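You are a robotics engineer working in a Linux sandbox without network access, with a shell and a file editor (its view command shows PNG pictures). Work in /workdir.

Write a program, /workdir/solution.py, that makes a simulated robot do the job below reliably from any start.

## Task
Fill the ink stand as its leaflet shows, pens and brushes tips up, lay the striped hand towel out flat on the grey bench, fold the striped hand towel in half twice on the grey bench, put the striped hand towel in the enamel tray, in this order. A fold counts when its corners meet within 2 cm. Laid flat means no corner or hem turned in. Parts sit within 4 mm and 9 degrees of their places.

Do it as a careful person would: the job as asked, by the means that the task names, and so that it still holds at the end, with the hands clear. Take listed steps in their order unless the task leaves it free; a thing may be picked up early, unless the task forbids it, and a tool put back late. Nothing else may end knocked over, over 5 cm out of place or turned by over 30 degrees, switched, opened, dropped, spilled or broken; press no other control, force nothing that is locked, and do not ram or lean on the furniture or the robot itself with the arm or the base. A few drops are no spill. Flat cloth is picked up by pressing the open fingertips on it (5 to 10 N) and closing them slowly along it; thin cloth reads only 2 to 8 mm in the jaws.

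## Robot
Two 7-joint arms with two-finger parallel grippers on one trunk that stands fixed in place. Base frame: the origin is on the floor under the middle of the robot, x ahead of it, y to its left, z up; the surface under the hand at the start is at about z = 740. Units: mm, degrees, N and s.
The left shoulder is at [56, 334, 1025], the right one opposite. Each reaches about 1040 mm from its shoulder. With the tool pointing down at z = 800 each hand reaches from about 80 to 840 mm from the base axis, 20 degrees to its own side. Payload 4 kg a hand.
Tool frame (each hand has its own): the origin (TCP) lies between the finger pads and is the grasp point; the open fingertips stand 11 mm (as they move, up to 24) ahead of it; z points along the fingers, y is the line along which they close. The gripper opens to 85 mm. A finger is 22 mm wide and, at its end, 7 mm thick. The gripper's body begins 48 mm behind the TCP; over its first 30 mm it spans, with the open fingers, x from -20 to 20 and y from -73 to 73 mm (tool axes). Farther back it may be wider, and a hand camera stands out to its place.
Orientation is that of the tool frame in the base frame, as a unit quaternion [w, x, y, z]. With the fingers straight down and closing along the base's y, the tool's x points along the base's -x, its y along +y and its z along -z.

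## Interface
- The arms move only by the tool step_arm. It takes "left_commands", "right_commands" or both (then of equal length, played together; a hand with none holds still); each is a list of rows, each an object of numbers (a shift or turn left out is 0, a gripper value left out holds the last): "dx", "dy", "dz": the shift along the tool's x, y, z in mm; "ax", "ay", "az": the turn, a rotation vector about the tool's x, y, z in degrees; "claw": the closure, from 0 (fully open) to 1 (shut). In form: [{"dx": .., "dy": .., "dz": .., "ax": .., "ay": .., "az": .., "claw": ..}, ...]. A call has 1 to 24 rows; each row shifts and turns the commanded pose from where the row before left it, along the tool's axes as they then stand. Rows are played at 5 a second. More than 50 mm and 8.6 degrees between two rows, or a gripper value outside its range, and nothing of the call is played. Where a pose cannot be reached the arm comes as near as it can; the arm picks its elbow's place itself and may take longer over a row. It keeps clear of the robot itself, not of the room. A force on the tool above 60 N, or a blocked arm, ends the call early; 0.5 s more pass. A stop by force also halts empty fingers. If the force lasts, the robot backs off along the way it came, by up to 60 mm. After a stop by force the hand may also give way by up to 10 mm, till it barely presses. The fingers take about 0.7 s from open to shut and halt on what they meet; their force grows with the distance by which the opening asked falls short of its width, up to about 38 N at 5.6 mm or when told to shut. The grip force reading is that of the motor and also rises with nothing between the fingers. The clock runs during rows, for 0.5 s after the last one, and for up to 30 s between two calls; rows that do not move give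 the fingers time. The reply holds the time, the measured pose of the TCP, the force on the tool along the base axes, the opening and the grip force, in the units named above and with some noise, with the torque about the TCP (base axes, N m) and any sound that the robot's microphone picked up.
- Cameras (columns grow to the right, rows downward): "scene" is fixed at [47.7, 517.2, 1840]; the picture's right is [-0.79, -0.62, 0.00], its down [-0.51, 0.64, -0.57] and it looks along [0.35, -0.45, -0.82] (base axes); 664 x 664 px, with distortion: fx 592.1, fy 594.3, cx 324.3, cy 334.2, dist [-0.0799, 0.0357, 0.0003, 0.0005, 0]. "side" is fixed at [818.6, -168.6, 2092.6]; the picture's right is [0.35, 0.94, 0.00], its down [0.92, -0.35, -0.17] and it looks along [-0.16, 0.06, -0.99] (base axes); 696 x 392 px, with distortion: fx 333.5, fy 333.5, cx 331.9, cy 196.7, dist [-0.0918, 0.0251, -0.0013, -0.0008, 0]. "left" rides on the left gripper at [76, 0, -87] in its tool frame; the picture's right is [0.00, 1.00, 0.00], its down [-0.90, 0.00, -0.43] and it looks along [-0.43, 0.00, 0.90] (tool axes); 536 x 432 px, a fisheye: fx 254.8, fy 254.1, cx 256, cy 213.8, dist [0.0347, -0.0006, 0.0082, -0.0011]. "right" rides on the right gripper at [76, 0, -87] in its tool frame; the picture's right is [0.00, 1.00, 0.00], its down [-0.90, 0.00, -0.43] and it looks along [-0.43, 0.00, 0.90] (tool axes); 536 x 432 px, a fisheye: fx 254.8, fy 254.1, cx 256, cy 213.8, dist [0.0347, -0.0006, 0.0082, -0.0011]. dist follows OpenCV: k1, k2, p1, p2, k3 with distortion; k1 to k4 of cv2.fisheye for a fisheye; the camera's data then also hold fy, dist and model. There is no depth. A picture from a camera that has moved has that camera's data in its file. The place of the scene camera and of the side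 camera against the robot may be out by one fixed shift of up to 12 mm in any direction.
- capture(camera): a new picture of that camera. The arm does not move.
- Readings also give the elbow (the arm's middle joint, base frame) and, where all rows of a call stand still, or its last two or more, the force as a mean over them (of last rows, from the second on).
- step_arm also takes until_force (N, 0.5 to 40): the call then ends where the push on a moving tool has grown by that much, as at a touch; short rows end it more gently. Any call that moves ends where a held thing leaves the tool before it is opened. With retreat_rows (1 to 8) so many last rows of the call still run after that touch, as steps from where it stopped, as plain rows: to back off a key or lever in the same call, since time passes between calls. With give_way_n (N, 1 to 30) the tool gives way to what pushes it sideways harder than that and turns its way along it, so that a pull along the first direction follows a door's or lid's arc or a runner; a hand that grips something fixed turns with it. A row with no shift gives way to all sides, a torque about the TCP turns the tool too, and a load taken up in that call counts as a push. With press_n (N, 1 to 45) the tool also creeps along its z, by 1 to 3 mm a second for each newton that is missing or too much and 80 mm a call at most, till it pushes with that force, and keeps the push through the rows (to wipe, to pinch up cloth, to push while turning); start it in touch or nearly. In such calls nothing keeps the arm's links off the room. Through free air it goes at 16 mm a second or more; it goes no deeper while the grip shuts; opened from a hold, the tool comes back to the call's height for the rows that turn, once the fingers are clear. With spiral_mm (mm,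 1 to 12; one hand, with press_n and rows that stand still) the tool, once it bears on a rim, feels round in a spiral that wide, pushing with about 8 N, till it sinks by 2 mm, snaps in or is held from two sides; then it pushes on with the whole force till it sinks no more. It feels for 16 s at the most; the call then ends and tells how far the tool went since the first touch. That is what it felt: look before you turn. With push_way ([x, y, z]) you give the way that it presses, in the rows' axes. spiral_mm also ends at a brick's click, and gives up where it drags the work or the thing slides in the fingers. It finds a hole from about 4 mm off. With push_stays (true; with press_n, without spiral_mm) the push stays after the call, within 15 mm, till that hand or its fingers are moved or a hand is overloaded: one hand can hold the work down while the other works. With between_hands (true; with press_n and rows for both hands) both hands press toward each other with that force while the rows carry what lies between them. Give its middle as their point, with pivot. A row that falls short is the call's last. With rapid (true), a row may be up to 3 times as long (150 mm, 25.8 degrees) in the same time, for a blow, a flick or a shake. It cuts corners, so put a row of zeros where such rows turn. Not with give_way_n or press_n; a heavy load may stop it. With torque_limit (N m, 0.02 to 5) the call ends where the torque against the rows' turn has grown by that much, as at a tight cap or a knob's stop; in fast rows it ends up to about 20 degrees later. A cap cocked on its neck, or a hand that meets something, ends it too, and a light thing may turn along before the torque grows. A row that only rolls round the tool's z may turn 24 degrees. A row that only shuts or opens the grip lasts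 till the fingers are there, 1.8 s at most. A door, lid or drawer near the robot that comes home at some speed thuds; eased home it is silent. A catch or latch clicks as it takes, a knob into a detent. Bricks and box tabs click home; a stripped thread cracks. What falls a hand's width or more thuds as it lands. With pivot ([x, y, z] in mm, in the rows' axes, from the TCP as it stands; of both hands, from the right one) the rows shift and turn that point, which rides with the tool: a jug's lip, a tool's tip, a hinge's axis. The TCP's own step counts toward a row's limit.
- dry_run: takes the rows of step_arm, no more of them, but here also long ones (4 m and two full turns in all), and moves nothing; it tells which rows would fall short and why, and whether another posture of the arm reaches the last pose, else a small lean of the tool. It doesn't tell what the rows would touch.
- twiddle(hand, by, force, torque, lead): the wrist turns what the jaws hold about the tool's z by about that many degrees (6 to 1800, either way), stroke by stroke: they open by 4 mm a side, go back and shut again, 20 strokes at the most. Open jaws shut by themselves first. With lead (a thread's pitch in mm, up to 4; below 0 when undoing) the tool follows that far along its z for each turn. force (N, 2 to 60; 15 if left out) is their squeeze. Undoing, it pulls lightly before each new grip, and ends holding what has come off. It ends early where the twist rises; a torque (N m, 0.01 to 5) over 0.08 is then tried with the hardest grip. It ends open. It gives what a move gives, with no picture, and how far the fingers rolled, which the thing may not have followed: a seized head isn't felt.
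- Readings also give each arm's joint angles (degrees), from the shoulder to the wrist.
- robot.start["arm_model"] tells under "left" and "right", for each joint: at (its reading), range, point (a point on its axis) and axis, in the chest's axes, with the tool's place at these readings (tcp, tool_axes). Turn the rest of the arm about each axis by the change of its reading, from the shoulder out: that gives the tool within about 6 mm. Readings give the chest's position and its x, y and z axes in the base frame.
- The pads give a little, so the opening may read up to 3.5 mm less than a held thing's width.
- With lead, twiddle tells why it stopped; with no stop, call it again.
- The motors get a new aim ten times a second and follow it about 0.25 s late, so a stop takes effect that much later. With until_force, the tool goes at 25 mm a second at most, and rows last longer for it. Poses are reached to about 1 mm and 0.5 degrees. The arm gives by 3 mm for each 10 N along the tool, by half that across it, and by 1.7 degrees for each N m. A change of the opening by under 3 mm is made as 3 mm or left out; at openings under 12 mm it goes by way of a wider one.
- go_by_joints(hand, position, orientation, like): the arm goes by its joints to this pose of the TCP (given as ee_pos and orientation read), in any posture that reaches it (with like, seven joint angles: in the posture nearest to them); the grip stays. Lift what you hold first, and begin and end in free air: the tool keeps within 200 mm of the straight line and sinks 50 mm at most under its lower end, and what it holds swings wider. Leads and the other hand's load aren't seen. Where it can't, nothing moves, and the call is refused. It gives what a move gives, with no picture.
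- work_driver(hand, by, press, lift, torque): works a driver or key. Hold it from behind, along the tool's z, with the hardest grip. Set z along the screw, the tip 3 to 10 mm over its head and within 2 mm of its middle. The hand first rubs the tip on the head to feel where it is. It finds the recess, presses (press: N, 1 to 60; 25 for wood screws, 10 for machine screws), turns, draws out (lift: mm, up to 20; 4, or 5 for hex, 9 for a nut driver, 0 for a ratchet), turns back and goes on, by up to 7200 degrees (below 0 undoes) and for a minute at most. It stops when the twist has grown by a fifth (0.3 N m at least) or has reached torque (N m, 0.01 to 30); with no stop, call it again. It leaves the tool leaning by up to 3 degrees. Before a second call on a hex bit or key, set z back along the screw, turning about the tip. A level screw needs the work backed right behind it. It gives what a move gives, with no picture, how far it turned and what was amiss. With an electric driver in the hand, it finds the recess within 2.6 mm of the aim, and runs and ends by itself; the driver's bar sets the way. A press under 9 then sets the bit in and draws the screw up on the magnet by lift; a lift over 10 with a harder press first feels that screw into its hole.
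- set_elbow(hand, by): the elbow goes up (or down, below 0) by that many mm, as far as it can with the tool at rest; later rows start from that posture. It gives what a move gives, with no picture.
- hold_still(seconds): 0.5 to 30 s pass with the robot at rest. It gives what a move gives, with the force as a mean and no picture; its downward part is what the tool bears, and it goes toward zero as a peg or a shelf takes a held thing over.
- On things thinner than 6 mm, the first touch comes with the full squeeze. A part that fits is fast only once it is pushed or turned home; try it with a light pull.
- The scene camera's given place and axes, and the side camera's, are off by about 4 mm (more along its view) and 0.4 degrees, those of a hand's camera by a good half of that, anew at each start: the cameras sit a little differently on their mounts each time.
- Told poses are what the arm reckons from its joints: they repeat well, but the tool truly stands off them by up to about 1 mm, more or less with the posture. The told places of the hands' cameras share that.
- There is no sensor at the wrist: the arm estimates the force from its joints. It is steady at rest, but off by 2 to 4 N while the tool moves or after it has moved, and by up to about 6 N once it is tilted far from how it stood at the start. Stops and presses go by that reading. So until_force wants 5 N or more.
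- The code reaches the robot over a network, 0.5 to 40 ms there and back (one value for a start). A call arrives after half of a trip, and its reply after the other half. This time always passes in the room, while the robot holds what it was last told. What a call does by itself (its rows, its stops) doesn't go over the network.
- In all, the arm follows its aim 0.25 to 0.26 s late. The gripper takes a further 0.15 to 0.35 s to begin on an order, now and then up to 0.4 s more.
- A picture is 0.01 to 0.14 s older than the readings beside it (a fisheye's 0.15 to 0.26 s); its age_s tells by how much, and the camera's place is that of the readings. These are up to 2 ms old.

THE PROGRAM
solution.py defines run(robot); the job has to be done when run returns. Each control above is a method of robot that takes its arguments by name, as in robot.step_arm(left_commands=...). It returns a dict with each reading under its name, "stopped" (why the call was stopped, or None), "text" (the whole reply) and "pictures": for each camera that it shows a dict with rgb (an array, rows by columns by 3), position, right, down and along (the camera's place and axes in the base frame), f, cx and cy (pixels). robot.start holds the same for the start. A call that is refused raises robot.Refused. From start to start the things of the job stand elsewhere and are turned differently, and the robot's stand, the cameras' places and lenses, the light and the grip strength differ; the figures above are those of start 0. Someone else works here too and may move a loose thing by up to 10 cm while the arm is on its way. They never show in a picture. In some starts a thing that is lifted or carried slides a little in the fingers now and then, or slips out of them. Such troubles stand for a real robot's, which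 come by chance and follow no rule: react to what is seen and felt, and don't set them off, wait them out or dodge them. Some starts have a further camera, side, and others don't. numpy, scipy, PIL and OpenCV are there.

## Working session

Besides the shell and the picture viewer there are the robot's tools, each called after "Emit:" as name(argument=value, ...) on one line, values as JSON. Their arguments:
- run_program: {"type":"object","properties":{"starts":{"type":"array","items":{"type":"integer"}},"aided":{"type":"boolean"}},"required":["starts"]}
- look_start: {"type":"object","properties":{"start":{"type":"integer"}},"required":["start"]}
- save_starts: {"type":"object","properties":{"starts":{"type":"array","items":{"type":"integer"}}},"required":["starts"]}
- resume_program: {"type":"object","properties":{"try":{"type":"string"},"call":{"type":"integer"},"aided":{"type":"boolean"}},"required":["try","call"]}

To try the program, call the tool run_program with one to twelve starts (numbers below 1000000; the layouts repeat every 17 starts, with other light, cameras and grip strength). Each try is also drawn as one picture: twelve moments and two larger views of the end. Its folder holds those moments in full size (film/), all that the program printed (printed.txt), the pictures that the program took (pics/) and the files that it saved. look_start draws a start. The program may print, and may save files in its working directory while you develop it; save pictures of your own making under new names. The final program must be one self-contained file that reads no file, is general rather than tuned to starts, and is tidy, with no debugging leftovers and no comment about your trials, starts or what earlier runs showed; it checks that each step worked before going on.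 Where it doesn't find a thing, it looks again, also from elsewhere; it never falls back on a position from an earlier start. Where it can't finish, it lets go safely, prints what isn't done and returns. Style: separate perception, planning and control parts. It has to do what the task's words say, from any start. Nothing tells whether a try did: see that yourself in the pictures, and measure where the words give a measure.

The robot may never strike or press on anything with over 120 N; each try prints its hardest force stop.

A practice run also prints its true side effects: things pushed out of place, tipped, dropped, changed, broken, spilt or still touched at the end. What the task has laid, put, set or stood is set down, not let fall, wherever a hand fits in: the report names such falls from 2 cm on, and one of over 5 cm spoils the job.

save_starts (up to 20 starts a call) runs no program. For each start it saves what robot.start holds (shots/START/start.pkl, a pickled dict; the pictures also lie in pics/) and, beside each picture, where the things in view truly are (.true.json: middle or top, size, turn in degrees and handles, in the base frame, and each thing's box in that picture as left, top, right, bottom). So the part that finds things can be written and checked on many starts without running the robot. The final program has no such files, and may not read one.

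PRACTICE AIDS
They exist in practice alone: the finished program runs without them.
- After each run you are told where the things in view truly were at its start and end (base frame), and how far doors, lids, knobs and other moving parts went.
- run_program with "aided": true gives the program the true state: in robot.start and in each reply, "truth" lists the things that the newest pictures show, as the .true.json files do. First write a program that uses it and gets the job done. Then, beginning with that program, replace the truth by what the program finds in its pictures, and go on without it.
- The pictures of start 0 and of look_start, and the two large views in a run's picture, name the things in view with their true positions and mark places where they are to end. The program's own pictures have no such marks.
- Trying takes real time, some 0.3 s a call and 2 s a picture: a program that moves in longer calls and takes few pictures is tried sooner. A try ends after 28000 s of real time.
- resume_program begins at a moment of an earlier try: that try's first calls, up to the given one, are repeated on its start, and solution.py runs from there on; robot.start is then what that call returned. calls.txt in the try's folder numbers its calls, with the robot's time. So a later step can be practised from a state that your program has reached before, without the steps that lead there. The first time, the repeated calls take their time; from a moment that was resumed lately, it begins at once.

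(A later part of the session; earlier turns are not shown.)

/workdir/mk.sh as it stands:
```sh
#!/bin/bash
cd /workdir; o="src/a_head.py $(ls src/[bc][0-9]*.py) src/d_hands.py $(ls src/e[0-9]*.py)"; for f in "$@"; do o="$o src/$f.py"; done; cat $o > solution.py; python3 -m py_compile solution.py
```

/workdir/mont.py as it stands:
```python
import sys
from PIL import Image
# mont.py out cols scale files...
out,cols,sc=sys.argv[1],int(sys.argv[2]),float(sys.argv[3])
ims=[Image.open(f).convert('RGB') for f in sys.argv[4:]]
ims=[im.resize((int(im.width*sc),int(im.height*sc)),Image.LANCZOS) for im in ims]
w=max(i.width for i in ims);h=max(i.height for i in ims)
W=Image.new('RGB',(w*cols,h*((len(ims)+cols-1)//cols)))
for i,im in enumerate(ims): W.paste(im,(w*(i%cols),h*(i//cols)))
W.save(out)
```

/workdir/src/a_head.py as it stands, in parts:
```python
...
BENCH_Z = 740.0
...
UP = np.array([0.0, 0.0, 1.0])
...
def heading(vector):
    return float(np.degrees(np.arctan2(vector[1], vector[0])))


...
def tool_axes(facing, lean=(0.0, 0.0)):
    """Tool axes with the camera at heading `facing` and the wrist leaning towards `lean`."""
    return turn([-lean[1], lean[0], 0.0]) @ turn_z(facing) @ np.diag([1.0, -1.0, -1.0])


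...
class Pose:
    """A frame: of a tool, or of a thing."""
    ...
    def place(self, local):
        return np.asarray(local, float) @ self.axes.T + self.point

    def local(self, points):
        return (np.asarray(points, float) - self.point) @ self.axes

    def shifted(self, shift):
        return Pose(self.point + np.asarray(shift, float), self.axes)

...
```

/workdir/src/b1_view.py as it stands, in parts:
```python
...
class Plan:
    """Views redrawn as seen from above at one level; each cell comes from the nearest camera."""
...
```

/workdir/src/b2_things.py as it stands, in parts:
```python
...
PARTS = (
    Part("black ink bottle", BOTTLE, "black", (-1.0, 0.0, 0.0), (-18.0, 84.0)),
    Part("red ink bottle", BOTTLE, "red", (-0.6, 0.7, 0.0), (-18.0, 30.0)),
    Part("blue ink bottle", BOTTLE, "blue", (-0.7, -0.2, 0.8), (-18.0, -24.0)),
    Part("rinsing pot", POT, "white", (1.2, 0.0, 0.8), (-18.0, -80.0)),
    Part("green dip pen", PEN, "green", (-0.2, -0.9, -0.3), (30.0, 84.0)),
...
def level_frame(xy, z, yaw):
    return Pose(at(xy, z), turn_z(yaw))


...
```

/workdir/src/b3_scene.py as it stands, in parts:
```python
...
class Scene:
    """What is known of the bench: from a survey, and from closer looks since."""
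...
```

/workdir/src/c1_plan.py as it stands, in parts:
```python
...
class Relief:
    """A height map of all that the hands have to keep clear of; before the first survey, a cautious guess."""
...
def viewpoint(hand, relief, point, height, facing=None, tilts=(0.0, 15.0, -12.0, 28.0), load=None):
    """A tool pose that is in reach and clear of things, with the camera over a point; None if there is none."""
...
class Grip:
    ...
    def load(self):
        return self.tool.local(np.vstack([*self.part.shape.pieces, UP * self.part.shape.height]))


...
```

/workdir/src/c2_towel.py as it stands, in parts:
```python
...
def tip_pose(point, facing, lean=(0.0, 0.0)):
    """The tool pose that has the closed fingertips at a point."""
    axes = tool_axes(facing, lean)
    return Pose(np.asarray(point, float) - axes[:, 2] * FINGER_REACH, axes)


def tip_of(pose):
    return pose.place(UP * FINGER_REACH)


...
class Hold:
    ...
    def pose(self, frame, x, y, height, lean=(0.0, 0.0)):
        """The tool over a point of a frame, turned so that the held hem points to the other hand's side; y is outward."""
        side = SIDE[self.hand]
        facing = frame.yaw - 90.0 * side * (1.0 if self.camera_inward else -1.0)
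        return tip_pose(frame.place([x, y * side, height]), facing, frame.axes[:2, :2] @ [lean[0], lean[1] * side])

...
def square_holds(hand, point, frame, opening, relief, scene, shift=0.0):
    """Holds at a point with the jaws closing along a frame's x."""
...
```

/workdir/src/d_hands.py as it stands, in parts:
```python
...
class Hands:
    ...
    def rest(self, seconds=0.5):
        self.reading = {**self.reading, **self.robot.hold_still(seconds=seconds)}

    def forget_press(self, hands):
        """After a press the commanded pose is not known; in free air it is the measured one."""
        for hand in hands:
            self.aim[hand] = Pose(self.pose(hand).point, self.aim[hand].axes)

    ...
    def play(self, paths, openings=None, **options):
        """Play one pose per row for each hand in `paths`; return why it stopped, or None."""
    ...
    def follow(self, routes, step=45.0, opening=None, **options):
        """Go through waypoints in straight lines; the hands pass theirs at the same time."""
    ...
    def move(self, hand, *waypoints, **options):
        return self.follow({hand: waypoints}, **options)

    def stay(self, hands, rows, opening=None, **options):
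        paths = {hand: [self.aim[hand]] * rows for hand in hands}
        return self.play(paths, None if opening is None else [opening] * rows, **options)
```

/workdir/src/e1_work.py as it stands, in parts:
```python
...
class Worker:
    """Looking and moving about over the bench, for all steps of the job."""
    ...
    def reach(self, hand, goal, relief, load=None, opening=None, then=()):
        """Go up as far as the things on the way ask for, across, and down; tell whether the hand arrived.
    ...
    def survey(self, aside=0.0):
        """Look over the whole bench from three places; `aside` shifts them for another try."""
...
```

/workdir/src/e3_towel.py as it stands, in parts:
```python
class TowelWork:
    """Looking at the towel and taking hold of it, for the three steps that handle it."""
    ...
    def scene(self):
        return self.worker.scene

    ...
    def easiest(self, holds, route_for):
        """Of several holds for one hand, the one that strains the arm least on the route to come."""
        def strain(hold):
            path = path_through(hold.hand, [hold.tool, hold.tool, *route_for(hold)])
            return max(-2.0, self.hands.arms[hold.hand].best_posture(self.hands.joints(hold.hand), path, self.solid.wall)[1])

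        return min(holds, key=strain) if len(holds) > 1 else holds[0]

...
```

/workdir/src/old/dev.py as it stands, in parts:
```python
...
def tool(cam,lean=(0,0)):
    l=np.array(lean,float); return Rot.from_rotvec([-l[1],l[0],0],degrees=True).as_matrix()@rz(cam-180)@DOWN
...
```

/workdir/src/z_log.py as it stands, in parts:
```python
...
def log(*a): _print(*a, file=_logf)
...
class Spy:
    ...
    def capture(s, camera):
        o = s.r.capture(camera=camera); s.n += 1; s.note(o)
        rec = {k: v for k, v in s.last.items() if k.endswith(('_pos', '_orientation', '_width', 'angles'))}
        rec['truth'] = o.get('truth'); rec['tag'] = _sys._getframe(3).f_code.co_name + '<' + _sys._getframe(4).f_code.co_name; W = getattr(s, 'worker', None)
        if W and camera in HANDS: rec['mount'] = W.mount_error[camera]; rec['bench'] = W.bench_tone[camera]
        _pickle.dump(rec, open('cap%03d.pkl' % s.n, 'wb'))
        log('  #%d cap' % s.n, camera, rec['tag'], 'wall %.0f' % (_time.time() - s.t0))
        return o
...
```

View /workdir/v/a.png

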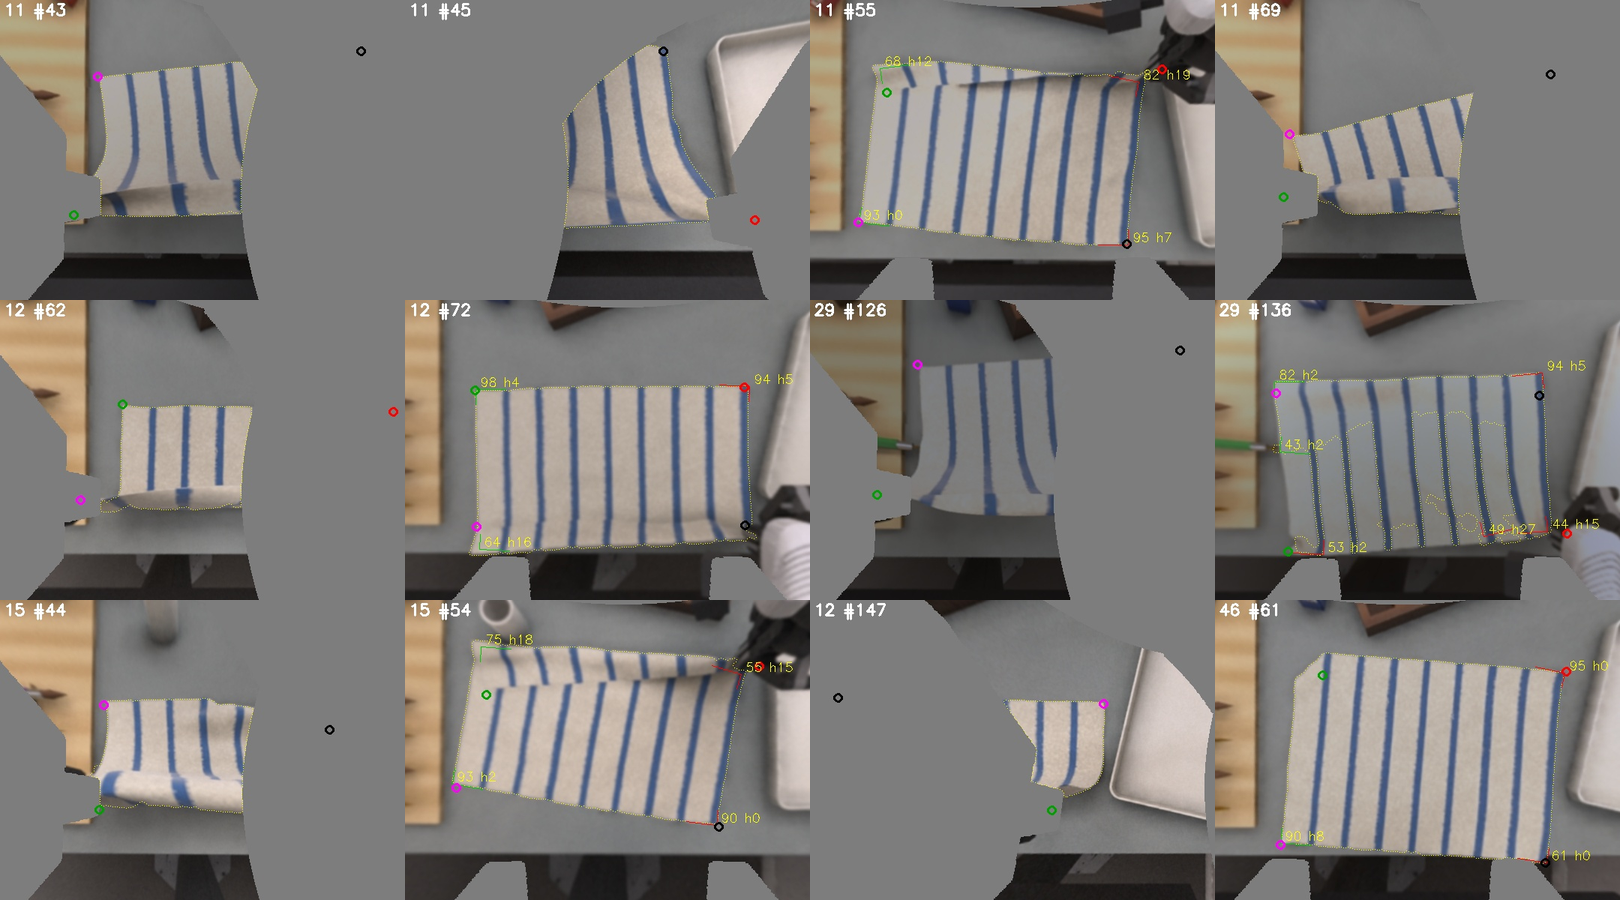

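```bash
cd /workdir; R=runs/024_start; python3 mont.py v/a.png 4 0.75 ${R}28/i034.jpg ${R}28/i054.jpg ${R}28/i074.jpg ${R}28/i098.jpg ${R}45/i034.jpg ${R}45/i055.jpg ${R}45/i074.jpg ${R}45/i098.jpg ${R}46/i075.jpg ${R}46/i095.jpg ${R}29/i156.jpg ${R}15/i073.jpg ${R}12/i029.jpg ${R}12/i049.jpg ${R}12/i132.jpg ${R}29/i050.jpg; cat src/b1_view.py
```

```text
# --------------------------------------------------------------------------------------
# Perception: pictures
# --------------------------------------------------------------------------------------

def box_points(low, high, steps=2):
    axes = [np.linspace(a, b, steps) for a, b in zip(low, high)]
    return np.stack(np.meshgrid(*axes), -1).reshape(-1, 3)


def gripper_parts(opening):
    """Convex pieces that cover the gripper, in its tool frame."""
    half, tip = opening / 2, FINGER_REACH + 2.0 - 13.0 * (opening / 85.0) ** 3
    parts = [box_points((-30, -32, -80), (30, 32, -60), 5), box_points((-20, -20, -60), (20, 20, -48), 5)]
    for sign in (1, -1):
        pad = box_points((-13, half - 2, tip - 42), (13, half + 11, tip), 3)
        knuckle = box_points((-15, half, tip - 56), (15, half + 30, tip - 36), 3)
        root = box_points((-20, 8, -72), (20, 48 + half * 0.6, -56), 3)
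        parts += [piece * [1, sign, 1] for piece in (pad, np.vstack([knuckle, root]))]
    return parts


def disc(radius):
    size = 2 * int(round(radius)) + 1
    return cv2.getStructuringElement(cv2.MORPH_ELLIPSE, (size, size))


def grown(mask, radius):
    return cv2.dilate(mask.astype(np.uint8), disc(radius)) > 0


def shrunk(mask, radius):
    return cv2.erode(mask.astype(np.uint8), disc(radius)) > 0


def closed(mask, radius):
    return shrunk(grown(mask, radius), radius)


def opened(mask, radius):
    return grown(shrunk(mask, radius), radius)


def blobs(mask, least=1):
    """The connected pieces of a mask with at least so many pixels, largest first."""
    count, labels, stats, _ = cv2.connectedComponentsWithStats(mask.astype(np.uint8))
    areas = stats[:, cv2.CC_STAT_AREA]
    return [labels == i for i in sorted(range(1, count), key=lambda i: -areas[i]) if areas[i] >= least]


def hull_of(mask):
    filled = np.zeros(mask.shape, np.uint8)
    if mask.any():
        cv2.fillConvexPoly(filled, cv2.convexHull(cv2.findNonZero(mask.astype(np.uint8))), 1)
    return filled > 0


class View:
    """A hand camera's picture, with its colours taken relative to the bench.

    `tones` holds for each pixel the log brightness, log red/green and log blue/green, all
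    zero on the bench, so they do not depend on the light or on the camera's colour cast.
    """

    def __init__(self, picture, tool, opening, mount_error=None, bench_tone=None):
        self.tool = tool
        self.focal = np.array([picture["f"], picture["fy"]], float)
        self.centre = np.array([picture["cx"], picture["cy"]], float)
        self.dist = np.array(picture["dist"], float)
        axes = np.array([picture["right"], picture["down"], picture["along"]], float).T
        self.told = Pose(np.array(picture["position"], float), axes)
        self.camera = self.corrected(np.zeros(6) if mount_error is None else mount_error)
        self.rgb = np.asarray(picture["rgb"])
        self.valid = self._unobstructed(opening)
        self.tones, self.bench_tone = self._relative_tones(bench_tone)

    def corrected(self, mount_error):
        """The camera's frame, given the shift and turn of its mount (camera axes)."""
        return Pose(self.told.place(mount_error[:3]), self.told.axes @ turn(mount_error[3:]))

    def project(self, points, camera=None):
        local = (camera or self.camera).local(points)
        radius = np.hypot(local[..., 0], local[..., 1]) + 1e-9
        angle = np.arctan2(radius, local[..., 2])
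        bent = angle * np.polyval([*self.dist[::-1], 1.0], angle * angle)
        return local[..., :2] * (bent / radius)[..., None] * self.focal + self.centre

    def rays(self, pixels):
        plane = (np.asarray(pixels, float) - self.centre) / self.focal
        bent = np.linalg.norm(plane, axis=-1) + 1e-9
        angle = bent.copy()
        for _ in range(4):
            angle = bent / np.polyval([*self.dist[::-1], 1.0], angle * angle)
        local = np.concatenate([plane * (np.sin(angle) / bent)[..., None], np.cos(angle)[..., None]], -1)
        return local @ self.camera.axes.T

    def on_level(self, pixels, z):
        """Where the rays of these pixels meet the level z."""
        rays = self.rays(pixels)
        return self.camera.point + rays * ((z - self.camera.point[2]) / np.minimum(rays[..., 2], -1e-3))[..., None]

    @staticmethod
    def sample(image, pixels):
        pixels = np.asarray(pixels, np.float32)
        grid = pixels if pixels.ndim == 3 else pixels.reshape(1, -1, 2)
        values = cv2.remap(image, grid[..., 0], grid[..., 1], cv2.INTER_LINEAR)
        return values.reshape(pixels.shape[:-1] + image.shape[2:])

    def sees(self, pixels):
        return self.sample(self.valid.astype(np.uint8) * 255, pixels) > 250

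    def _unobstructed(self, opening):
        rows, columns = np.indices(self.rgb.shape[:2])
        inside = np.hypot((columns - self.centre[0]) / self.focal[0], (rows - self.centre[1]) / self.focal[1]) < 1.1
        mask = inside.astype(np.uint8)
        for part in gripper_parts(opening):
            cv2.fillConvexPoly(mask, cv2.convexHull(np.int32(self.project(self.tool.place(part)))), 0)
        return shrunk(mask, 3)

    def _relative_tones(self, bench_tone):
        logs = np.log(cv2.GaussianBlur(self.rgb.astype(np.float32), (0, 0), 0.7) + 6.0)
        tones = np.stack([logs.mean(-1), logs[..., 0] - logs[..., 1], logs[..., 2] - logs[..., 1]], -1)
        pixels = np.stack(np.meshgrid(np.arange(0, logs.shape[1], 5), np.arange(0, logs.shape[0], 5)), -1).reshape(-1, 2)
        ground = self.on_level(pixels, BENCH_Z)
        pixels = pixels[self.valid[pixels[:, 1], pixels[:, 0]] & (ground[:, 0] > 230) & (ground[:, 0] < 900)
                        & (np.abs(ground[:, 1] + 100) < 600)]
        samples = cv2.blur(tones, (5, 5))[pixels[:, 1], pixels[:, 0]]
        if bench_tone is None:
            seeds = samples[::max(1, len(samples) // 200)]
            votes = (np.abs(samples[None] - seeds[:, None]) < [0.15, 0.03, 0.03]).all(-1).sum(1)
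            bench_tone = seeds[votes.argmax()]
        bench = (np.abs(samples - bench_tone) < [0.45, 0.05, 0.05]).all(-1)
        if bench.sum() < 150:
            return (tones - bench_tone).astype(np.float32), bench_tone

        def terms(u, v):
            u, v = (u - self.centre[0]) / self.focal[0], (v - self.centre[1]) / self.focal[1]
            return np.stack([np.ones_like(u), u, v, u * u, u * v, v * v], -1)

        design, bright = terms(pixels[:, 0], pixels[:, 1]), samples[:, 0]
        shading = np.array([np.median(bright[bench]), 0, 0, 0, 0, 0])
        for width in (0.25, 0.12, 0.08):
            use = bench & (np.abs(bright - design @ shading) < width)
            shading = np.linalg.solve(design[use].T @ design[use] + np.diag([1e-6] + [2.0] * 5), design[use].T @ bright[use])
        bench_tone = np.median(samples[use], 0)
        rows, columns = np.indices(logs.shape[:2])
        tones[..., 0] -= terms(columns, rows) @ shading
        tones[..., 1:] -= bench_tone[1:]
        return tones.astype(np.float32), bench_tone


class Plan:
    """Views redrawn as seen from above at one level; each cell comes from the nearest camera."""

    def __init__(self, views, low, high, z, cell):
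        self.low, self.cell, self.z = np.array(low, float), cell, z
        rows, columns = np.indices(np.ceil((np.array(high) - self.low) / cell).astype(int))
        self.xy = np.stack([rows, columns], -1) * cell + self.low
        points = np.concatenate([self.xy, np.full(rows.shape + (1,), z)], -1)
        self.tones = np.zeros(rows.shape + (3,), np.float32)
        self.slant = np.full(rows.shape, np.inf)
        for view in views:
            pixels = view.project(points)
            slant = np.linalg.norm(self.xy - view.camera.point[:2], axis=-1) / (view.camera.point[2] - z)
            better = view.sees(pixels) & (slant < self.slant)
            self.tones[better] = view.sample(view.tones, pixels)[better]
            self.slant[better] = slant[better]
        self.seen = np.isfinite(self.slant)

    @classmethod
    def around(cls, views, middle, reach, z, cell):
        middle = np.asarray(middle, float)[:2]
        return cls(views, middle - reach, middle + reach, z, cell)

    def cells(self, xy):
        """Points as (column, row), the order that OpenCV uses."""
        return ((np.asarray(xy, float)[..., :2] - self.low) / self.cell)[..., ::-1]

    def points(self, cells):
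        return np.asarray(cells, float)[..., ::-1] * self.cell + self.low

    def values(self, image, xy):
        return View.sample(image.astype(np.float32), self.cells(xy))

    def area(self, mask):
        return float(mask.sum()) * self.cell ** 2

    def inside(self, outline):
        mask = np.zeros(self.seen.shape, np.uint8)
        cv2.fillPoly(mask, [np.int32(np.round(self.cells(outline)))], 1)
        return mask > 0

    def near(self, point, radius):
        return np.linalg.norm(self.xy - np.asarray(point, float)[:2], axis=-1) < radius

    def rectangle(self, mask):
        """Middle, heading of the long side, length and width of the least rectangle around a mask."""
        middle, (first, second), angle = cv2.minAreaRect(self.xy[mask].astype(np.float32))
        if first < second:
            first, second, angle = second, first, angle + 90.0
        return np.array(middle), wrap(angle, 180.0), first + self.cell, second + self.cell
```

View /workdir/v/a.png

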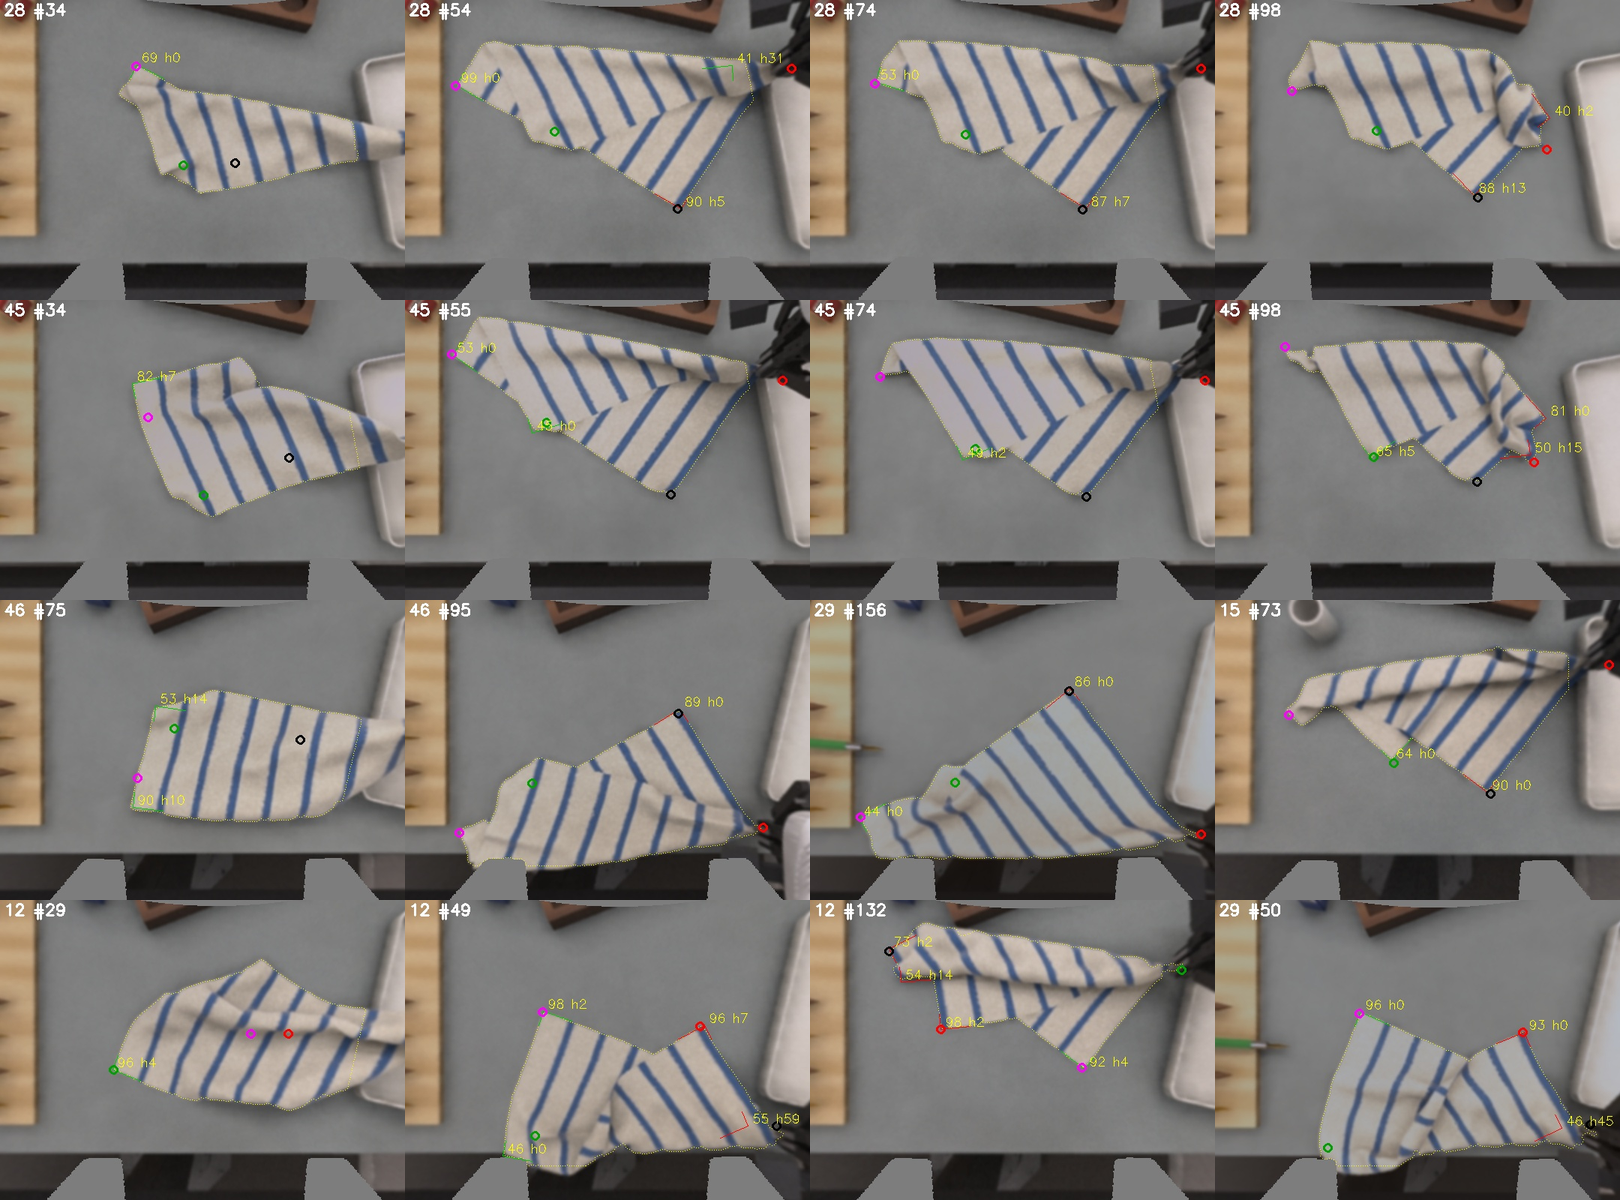

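```bash
cd /workdir; R=runs/024_start; python3 mont.py v/a.png 3 1.0 ${R}15/i148.jpg ${R}15/i163.jpg ${R}46/i043.jpg ${R}32/i077.jpg ${R}32/i091.jpg ${R}32/i104.jpg; ls runs/024_start32 runs/024_start32/film; sed -n '/fold laid True 43/,$p' runs/024_start32/log.txt | cut -c1-200 | grep -v cap
```

```text
runs/024_start32:
calls.txt
cap004.pkl
cap006.pkl
cap010.pkl
cap013.pkl
cap016.pkl
cap027.pkl
cap030.pkl
cap045.pkl
cap047.pkl
cap060.pkl
cap063.pkl
cap077.pkl
cap091.pkl
cap104.pkl
film
film.png
i016.jpg
i030.jpg
i045.jpg
i047.jpg
i063.jpg
i077.jpg
i091.jpg
i104.jpg
log.txt
pics
printed.txt
solution.py

runs/024_start32/film:
00_0s.png
01_17s.png
02_31s.png
03_52s.png
04_83s.png
05_97s.png
06_116s.png
07_131s.png
08_158s.png
09_191s.png
10_214s.png
11_242s.png
* #71 t151 fold laid True 43.0 meet [  5   6 356 357 362 351] | open 0.5 top 24 z [2 3 1 1]
  #72 t152 L 2 [487.7 126.2 770.5] w17.1 F [1.  4.9 2.7]  
  #72 t152 R 2 [ 500.6 -197.6  771.2] w17.1 F [-1.3  0.6  1.9]  
  #73 t154 L 7 [514.4 126.7 850.9] w17.1 F [0.4 2.7 1.2]  
  #73 t154 R 7 [ 527.  -196.1  850.7] w17.1 F [-3.6  0.   0.8]  
  #74 t158 L 11 [ 380.7  486.4 1081.7] w17.1 F [0.8 4.  0.8]  
  #75 t162 R 15 [355.2 -36.3 987.6] w85.1 F [-1.2  0.3  0.8]  
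* #77 t162 fold seen area 0.50 -87.7 358.1 131.3 95.7 meet [  5   7 354 357 361 350] | open 0.52 top 5 z [2 3 1 1]
* strain right 22.38 -2.79 [ 52.47  34.38  21.46  98.45 -15.61  50.13 -22.04]
  #78 t166 go_by_joints right [ 52.5  34.4  21.5  98.4 -15.6  50.1 -22. ] [ 51.8  34.4  20.5  98.2 -15.1  50.2 -22.6] None
  #79 t167 R 1 [427.2 -38.4 844. ] w60.5 F [-2.2 -0.4  2.1]  
  #80 t171 R 2 [427.4 -39.2 769. ] w60.5 F [-1.6 -0.5  1. ] {'until_force': 10.0} 
  #81 t172 R 5 [427.5 -39.  760.7] w60.8 F [-2.6 -1.6  6.2] {'press_n': 9.0} 
  #82 t180 R 11 [428.2 -38.  766.4] w5.9 F [-2.6 -1.3  9.3] {'press_n': 9.0} 
  #83 t181 R 4 [427.8 -38.3 766.7] w5.9 F [-1.7 -1.6  3.4] {'press_n': 3.0} 
  #84 t183 R 1 [427.2 -38.8 776.5] w4.8 F [-2.1 -0.1  0.3]  
* #84 t183 took {'right': (4.8, None)} r->c1:159 | open 0.43 top 36 z [2 3 1 1]
  #85 t187 R 18 [419.9 104.5 946.3] w4.8 F [-2.8  0.  -0.8]  
* #85 t187 fold hangs meet [15 52 20 47 57  8] | open 0.07 top 199 z [33 38  1 31]
  #86 t190 R 16 [ 432.6 -156.5  773.5] w4.8 F [-2.7 -2.7  2. ]  
* #86 t190 fold laid True 50.0 meet [18 54  9 45 63  9] | open 0.26 top 40 z [1 1 1 1]
  #87 t192 R 2 [ 432.8 -156.6  773.6] w24.9 F [-2.6 -2.1  1.8]  
  #88 t194 R 7 [ 433.5 -182.   855.2] w24.9 F [-1.6 -1.1  0.8]  
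  #89 t196 R 6 [364.5 -58.5 988.4] w85.1 F [0.  0.6 0.5]  
* #91 t197 fold seen area 0.27 -88.8 206.4 135.2 86.3 meet [18 54  9 45 63  9] | open 0.27 top 37 z [1 1 1 1]
  #92 t199 R 5 [ 432.7 -145.9  844.1] w50.4 F [-0.7  0.2  1.2]  
  #93 t203 R 2 [ 432.6 -146.1  769.3] w50.4 F [-2.4  1.1  1.4] {'until_force': 10.0} 
  #94 t204 R 5 [ 433.1 -145.8  763.7] w50.7 F [-3.7  0.1  8.3] {'press_n': 9.0} 
  #95 t207 R 9 [ 433.  -121.4  767.2] w11.2 F [-3.1 -7.1  8. ] {'press_n': 9.0} 
  #96 t208 R 4 [ 431.9 -120.8  767.6] w11.2 F [-2.8 -4.2  4.6] {'press_n': 3.0} 
  #97 t209 R 1 [ 431.2 -121.2  779.1] w10.9 F [-2.3 -2.7  1.1]  
* #97 t209 took {'right': (10.9, None)} r->c0:139 | open 0.25 top 47 z [1 1 1 1]
  #98 t214 R 24 [ 339.9 -347.6  972.2] w3.9 F [-0.4  0.7  0.5]  
* #98 t214 fold hangs meet [26 45 42 28 13 17] | open 0.08 top 240 z [44 78 39 65]
  #99 t219 R 20 [ 577.  -342.4  777.3] w3.9 F [-1.5  0.   0.1]  
* #99 t219 fold laid True 36.0 meet [25 44 37 32  7 12] | open 0.24 top 45 z [5 5 5 6]
  #100 t220 R 2 [ 576.9 -342.2  777.2] w22.1 F [-1.  -0.1 -0.1]  
  #101 t222 R 7 [ 591.4 -341.1  855.8] w22.1 F [-2.7 -0.3  0.8]  
  #102 t225 R 14 [ 420.9 -343.5  988.2] w84.8 F [-1.3 -1.   0.9]  
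* #104 t226 fold seen area 0.55 0.9 253.4 201.1 98.1 meet [25 43 35 33  8 10] | open 0.25 top 42 z [5 5 5 6]
  #105 t230 R 13 [ 597.4 -342.   848.7] w50.1 F [-1.4 -1.2 -0.4]  
  #106 t233 R 2 [ 597.7 -343.   773.4] w49.6 F [-1.6  0.   2.1] {'until_force': 10.0} 
  #107 t235 R 5 [ 599.2 -342.6  770. ] w50.4 F [-3.1 -1.6  7.9] {'press_n': 9.0} 
  #108 t237 R 9 [ 576.7 -342.7  770.1] w2.8 F [ 1.6 -1.1  8. ] {'press_n': 9.0} 
  #109 t238 R 1 [ 572.5 -342.3  775.8] w3.1 F [-2.3 -0.6 -2.9]  
* #109 t238 took {'right': (3.1, None)} r->c1:166 | open 0.26 top 43 z [6 8 6 7]
  #110 t239 R 24 [ 582.2 -342.8  859.2] w0.0 F [-3.7  0.3  2.4]  in row 5 (right hand): the held thing left the tool; the commanded pose is now the
* #110 t239 fold hangs meet [23 51 45 28  5 22] | open 0.26 top 37 z [5 6 5 6]
* #110 t239 fold laid False 36.0 meet [23 51 45 28  5 22] | open 0.26 top 37 z [5 6 5 6]
  #111 t241 R 2 [ 582.4 -342.7  859.2] w30.0 F [-2.6  0.8  1.5]  
  #112 t242 R 4 [ 583.8 -342.7  949.4] w30.0 F [-1.8  0.4  1.4]  
* DONE
```

View /workdir/v/a.png

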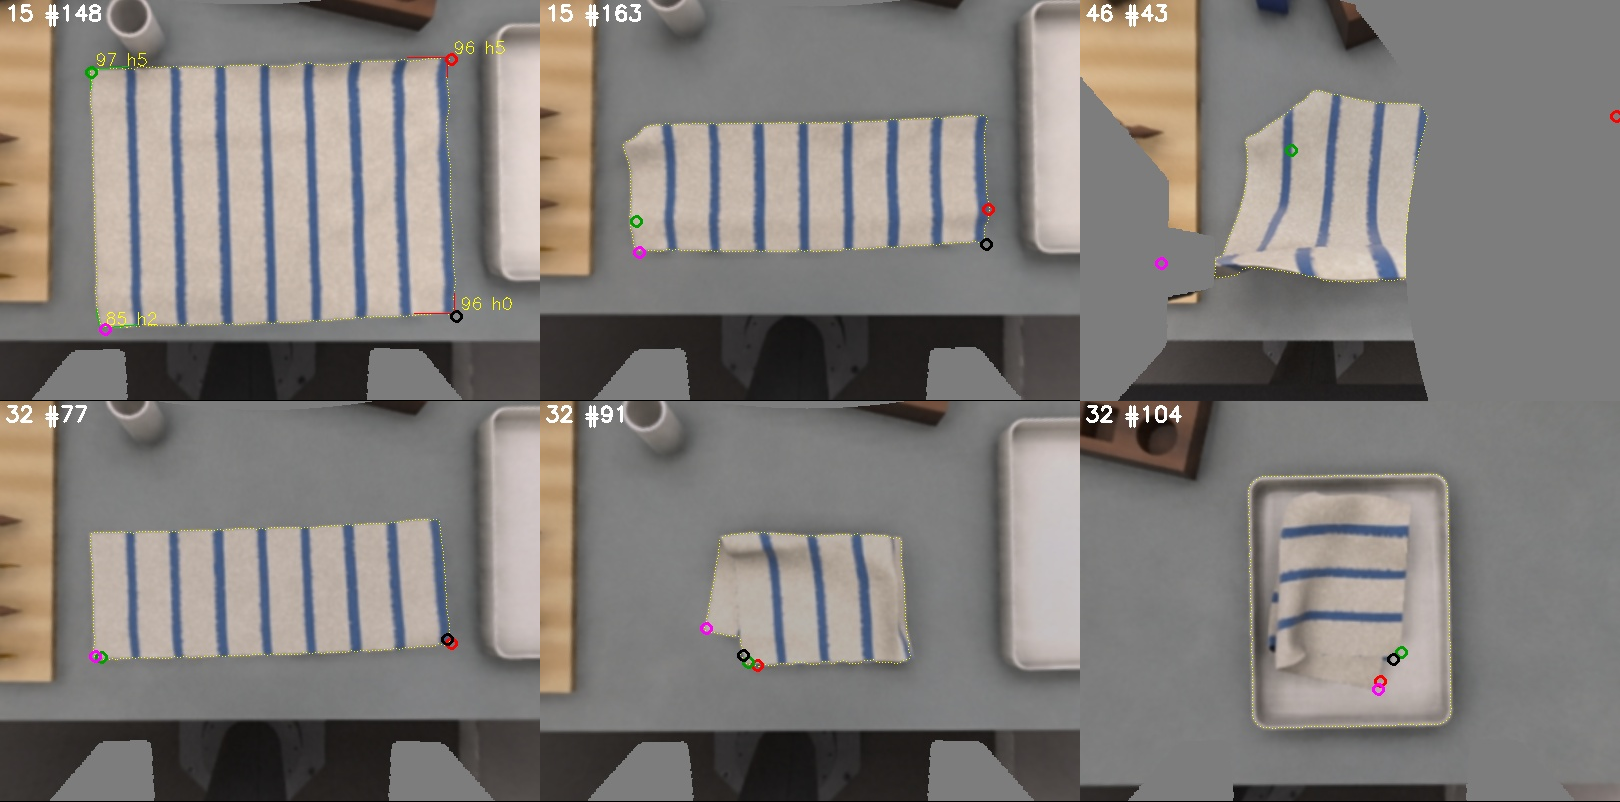

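```bash
cd /workdir
cat > src/y5.py <<'E'
LIMIT=400
V=eval(open('/workdir/var.txt').read())
def corners(): return np.array(SPY.T['striped hand towel']['own_corners'], float)
def tell(what, F):
    c=corners(); L=F.local(c); t=SPY.T['striped hand towel']
    log('*', what, 'w%.1f'%SPY.last['right_gripper_width'], 'tip', F.local(tip_of(SPY.worker.hands.pose('right'))).round().astype(int), ' '.join(str(p.round().astype(int)) for p in L), 'meet', np.array([np.linalg.norm(c[i]-c[j]) for i,j in ((0,3),(1,2),(0,1),(2,3),(0,2),(1,3))]).astype(int), 'top %d'%(t['top_z']-740), t['lies_open'])
def snap(name, cam='left'):
    SPY.worker.hands.rest(); o=SPY.r.capture(camera=cam); SPY.n+=1; cv2.imwrite(name+'.jpg', o['pictures'][cam]['rgb'][...,::-1])
def begin(robot):
    global SPY
    SPY=robot=Spy(robot); W=robot.worker=Worker(robot); f='/workdir/v/scene%d.pkl'%START
    import pickle
    if _os.path.exists(f):
        d,W.bench_tone=pickle.load(open(f,'rb'))
        def back(v):
            if isinstance(v,tuple) and v and v[0]=='Pose': return Pose(*v[1:])
            if isinstance(v,tuple) and v and v[0]=='Plan': p=Plan.__new__(Plan); p.__dict__=v[1]; return p
            return v
        W.scene=Scene(**{k:back(v) for k,v in d.items()})
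    else:
        W.survey(); d={k:(('Pose',v.point,v.axes) if isinstance(v,Pose) else ('Plan',v.__dict__) if isinstance(v,Plan) else v) for k,v in W.scene.__dict__.items() if k not in ('spots','seated')}
        pickle.dump((d,W.bench_tone),open(f,'wb'))
    W.scene.seated=set(PARTS); return W, TowelWork(W)
def run(robot):
    try: experiment(robot)
    except Exception:
        import traceback; log('* CRASH', traceback.format_exc())
def experiment(robot):
    W,work=begin(robot); H=W.hands; scene=W.scene; log('*',V)
    c=corners(); a,b=(c[1]+c[2])/2,(c[0]+c[3])/2
    if a[1]<b[1]: a,b=b,a
    F=level_frame((a+b)/2,BENCH_Z,heading(b-a)); F=level_frame(F.place([0,64,0]),BENCH_Z,F.yaw)   # x toward -y, y toward far
    tell('start',F)
    W.reach('left',Pose(F.place([-330,0,150]),tool_axes(-90,(0,70))) if 0 else tip_pose(F.place([-290,-20,110]),90,(0,62)),Relief(scene),opening=85.)
    s,op=V['s'],V['op']
    hold=work.easiest(square_holds('right',F.place([0,64-s,0])[:2],F,op,work.solid,scene),lambda h:[h.pose(F,0,0,200)])
    W.reach('right',hold.tool.shifted(UP*50),work.solid,opening=op)
    H.follow({'right':[hold.tool]},until_force=10.); H.stay(['right'],5,press_n=V['press']); tell('pressed',F)
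    n=V['rows']
    for part in range(2):
        sh=(np.arange(1,n//2+1)+part*(n//2))/(n//2*2)
        H.play({'right':[H.aim['right']]*len(sh)},op*(1-sh),press_n=V['press']); tell('closing',F)
    H.stay(['right'],4,opening=0.,press_n=3.); H.follow({'right':[H.aim['right'].shifted(UP*12)]}); H.forget_press(['right']); tell('closed',F); snap('a')
    y=-(64-s)
    H.move('right',hold.pose(F,0,y,90),step=20); tell('half',F); snap('b')
    H.move('right',hold.pose(F,0,y,235),step=20); tell('hangs',F); snap('c')
    low=V.get('low',140)
    H.move('right',hold.pose(F,-120,y,225,(12,0)),hold.pose(F,-110,y,low+25,(12,0)),hold.pose(F,-50,y,low-5,(15,0)),step=20); tell('contact',F); snap('d')
    H.move('right',hold.pose(F,72,y,35,(45,0)),hold.pose(F,100,y,18,(50,0)),step=20); tell('laid',F); snap('e')
    H.stay(['right'],2,opening=25.); H.move('right',hold.pose(F,126,y,32,(40,0)),hold.pose(F,134,y,93,(25,0)),step=15); tell('free',F)
    W.reach('right',viewpoint('right',work.solid,F.place([20,0,0])[:2],250.,0.,tilts=(8.,20.)),work.solid,opening=85.); snap('f','right')
E
echo "dict(s=14,op=50,press=9.,rows=10,low=170)" > var.txt; ./mk.sh z_log y5; sed -n 70,82p runs/024_start32/calls.txt
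```

```text
70 147.9 s step_arm
71 150.8 s step_arm
72 152.2 s step_arm
73 154.2 s step_arm
74 157.8 s step_arm
75 161.5 s step_arm
76 162.5 s hold_still
77 162.5 s capture
78 165.9 s go_by_joints
79 167.1 s step_arm
80 170.7 s step_arm
81 172.2 s step_arm
82 180.1 s step_arm
```

Emit:
resume_program(try="024_start32", call=77, aided=true)

```text
start 32: the program ran to its end; ended at 222 s after 37 calls; force stops 0; side effects: none; picture: runs/025_start32/film.png
truly, at the start (base frame, mm): ink stand middle [677.0, -92.0, 753.0], turned -103.0 degrees; black ink bottle middle [648.0, 216.0, 776.0], turned -166.0 degrees; red ink bottle middle [654.0, 301.0, 776.0], turned 132.0 degrees; blue ink bottle middle [670.0, 128.0, 767.0], turned 129.0 degrees; rinsing pot middle [595.0, 82.0, 766.0], turned 118.0 degrees; green dip pen middle [452.0, 270.0, 764.0], turned -1.0 degrees; orange dip pen middle [366.0, 270.0, 764.0], turned -1.0 degrees; purple ink brush middle [495.0, 269.0, 764.0], turned -1.0 degrees; yellow ink brush middle [409.0, 270.0, 764.0], turned -1.0 degrees; striped hand towel middle [549.0, -81.0, 761.0], its own corners [[499.0, -171.0, 743.0], [492.0, -28.0, 741.0], [521.0, -72.0, 787.0], [620.0, -167.0, 778.0]], 26% lying open; grey bench top [686.0, -66.0, 740.0], turned -90.0 degrees; towel tray top [484.0, -349.0, 744.0], turned -89.0 degrees; pen board middle [498.0, 269.0, 749.0], turned -91.0 degrees; enamel tray middle [484.0, -349.0, 752.0], turned -89.0 degrees
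truly, at the end (base frame, mm): ink stand middle [677.0, -92.0, 753.0], turned -103.0 degrees; black ink bottle middle [648.0, 216.0, 776.0], turned -166.0 degrees; red ink bottle middle [654.0, 301.0, 776.0], turned 132.0 degrees; blue ink bottle middle [670.0, 128.0, 767.0], turned 129.0 degrees; rinsing pot middle [595.0, 82.0, 766.0], turned 118.0 degrees; green dip pen middle [452.0, 270.0, 764.0], turned -1.0 degrees; orange dip pen middle [366.0, 270.0, 764.0], turned -1.0 degrees; purple ink brush middle [495.0, 269.0, 764.0], turned -1.0 degrees; yellow ink brush middle [409.0, 270.0, 764.0], turned -1.0 degrees; striped hand towel middle [466.0, -49.0, 746.0], its own corners [[428.0, 34.0, 741.0], [456.0, 56.0, 743.0], [462.0, 61.0, 743.0], [466.0, 55.0, 741.0]], 27% lying open; grey bench top [686.0, -66.0, 740.0], turned -90.0 degrees; towel tray top [484.0, -349.0, 744.0], turned -89.0 degrees; pen board middle [498.0, 269.0, 749.0], turned -91.0 degrees; enamel tray middle [484.0, -349.0, 752.0], turned -89.0 degrees
```

```bash
cd /workdir; R=runs/025_start32; grep '^\*' $R/log.txt | grep -v strain | cut -c1-200; python3 mont.py v/a.png 3 0.9 $R/[a-f].jpg
```

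```text
* {'s': 14, 'op': 50, 'press': 9.0, 'rows': 10, 'low': 170}
* start w85.1 tip [ 30  12 313] [180 -66   2] [-174  -64    3] [-181  -64    1] [176 -62   1] meet [  5   7 354 357 361 350] top 5 0.52
* pressed w50.7 tip [ 0 52 -1] [180 -66   2] [-174  -64    3] [-181  -64    1] [176 -62   1] meet [  5   7 354 357 361 350] top 5 0.52
* closing w23.5 tip [-1 52  2] [174 -53   2] [-169  -54    3] [-176  -53    1] [170 -50   1] meet [  5   7 343 345 350 338] top 19 0.49
* closing w4.5 tip [-1 53  2] [173 -36   2] [-165  -46    3] [-171  -44    1] [169 -34   1] meet [  4   6 337 339 343 334] top 24 0.48
* closed w4.5 tip [ 0 51 13] [180 -36   2] [-169  -44    3] [-175  -43    1] [176 -33   1] meet [  4   6 348 350 354 344] top 27 0.49
* half w3.9 tip [ 0 50 91] [142 -26   2] [-136  -22    3] [-141  -20    1] [138 -24   1] meet [  4   6 277 279 283 273] top 105 0.37
* hangs w4.5 tip [ -1  49 235] [28  1 39] [ 4 19 39] [ 9 25 31] [11 29 35] meet [32 10 29  6 31 12] top 249 0.1
* contact w3.9 tip [-50  49 166] [-77  -3   1] [-106   14    3] [-109   22    2] [-102   28    1] meet [40  8 34  8 40 14] top 179 0.13
* laid w3.9 tip [100  51  18] [-75   0   1] [-94  28   3] [-100   35    3] [-94  38   1] meet [43  8 35  7 43 10] top 27 0.27
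* free w25.2 tip [134  50  94] [-75   0   1] [-95  28   3] [-100   35    3] [-94  38   1] meet [43  7 35  7 43 10] top 24 0.27
```

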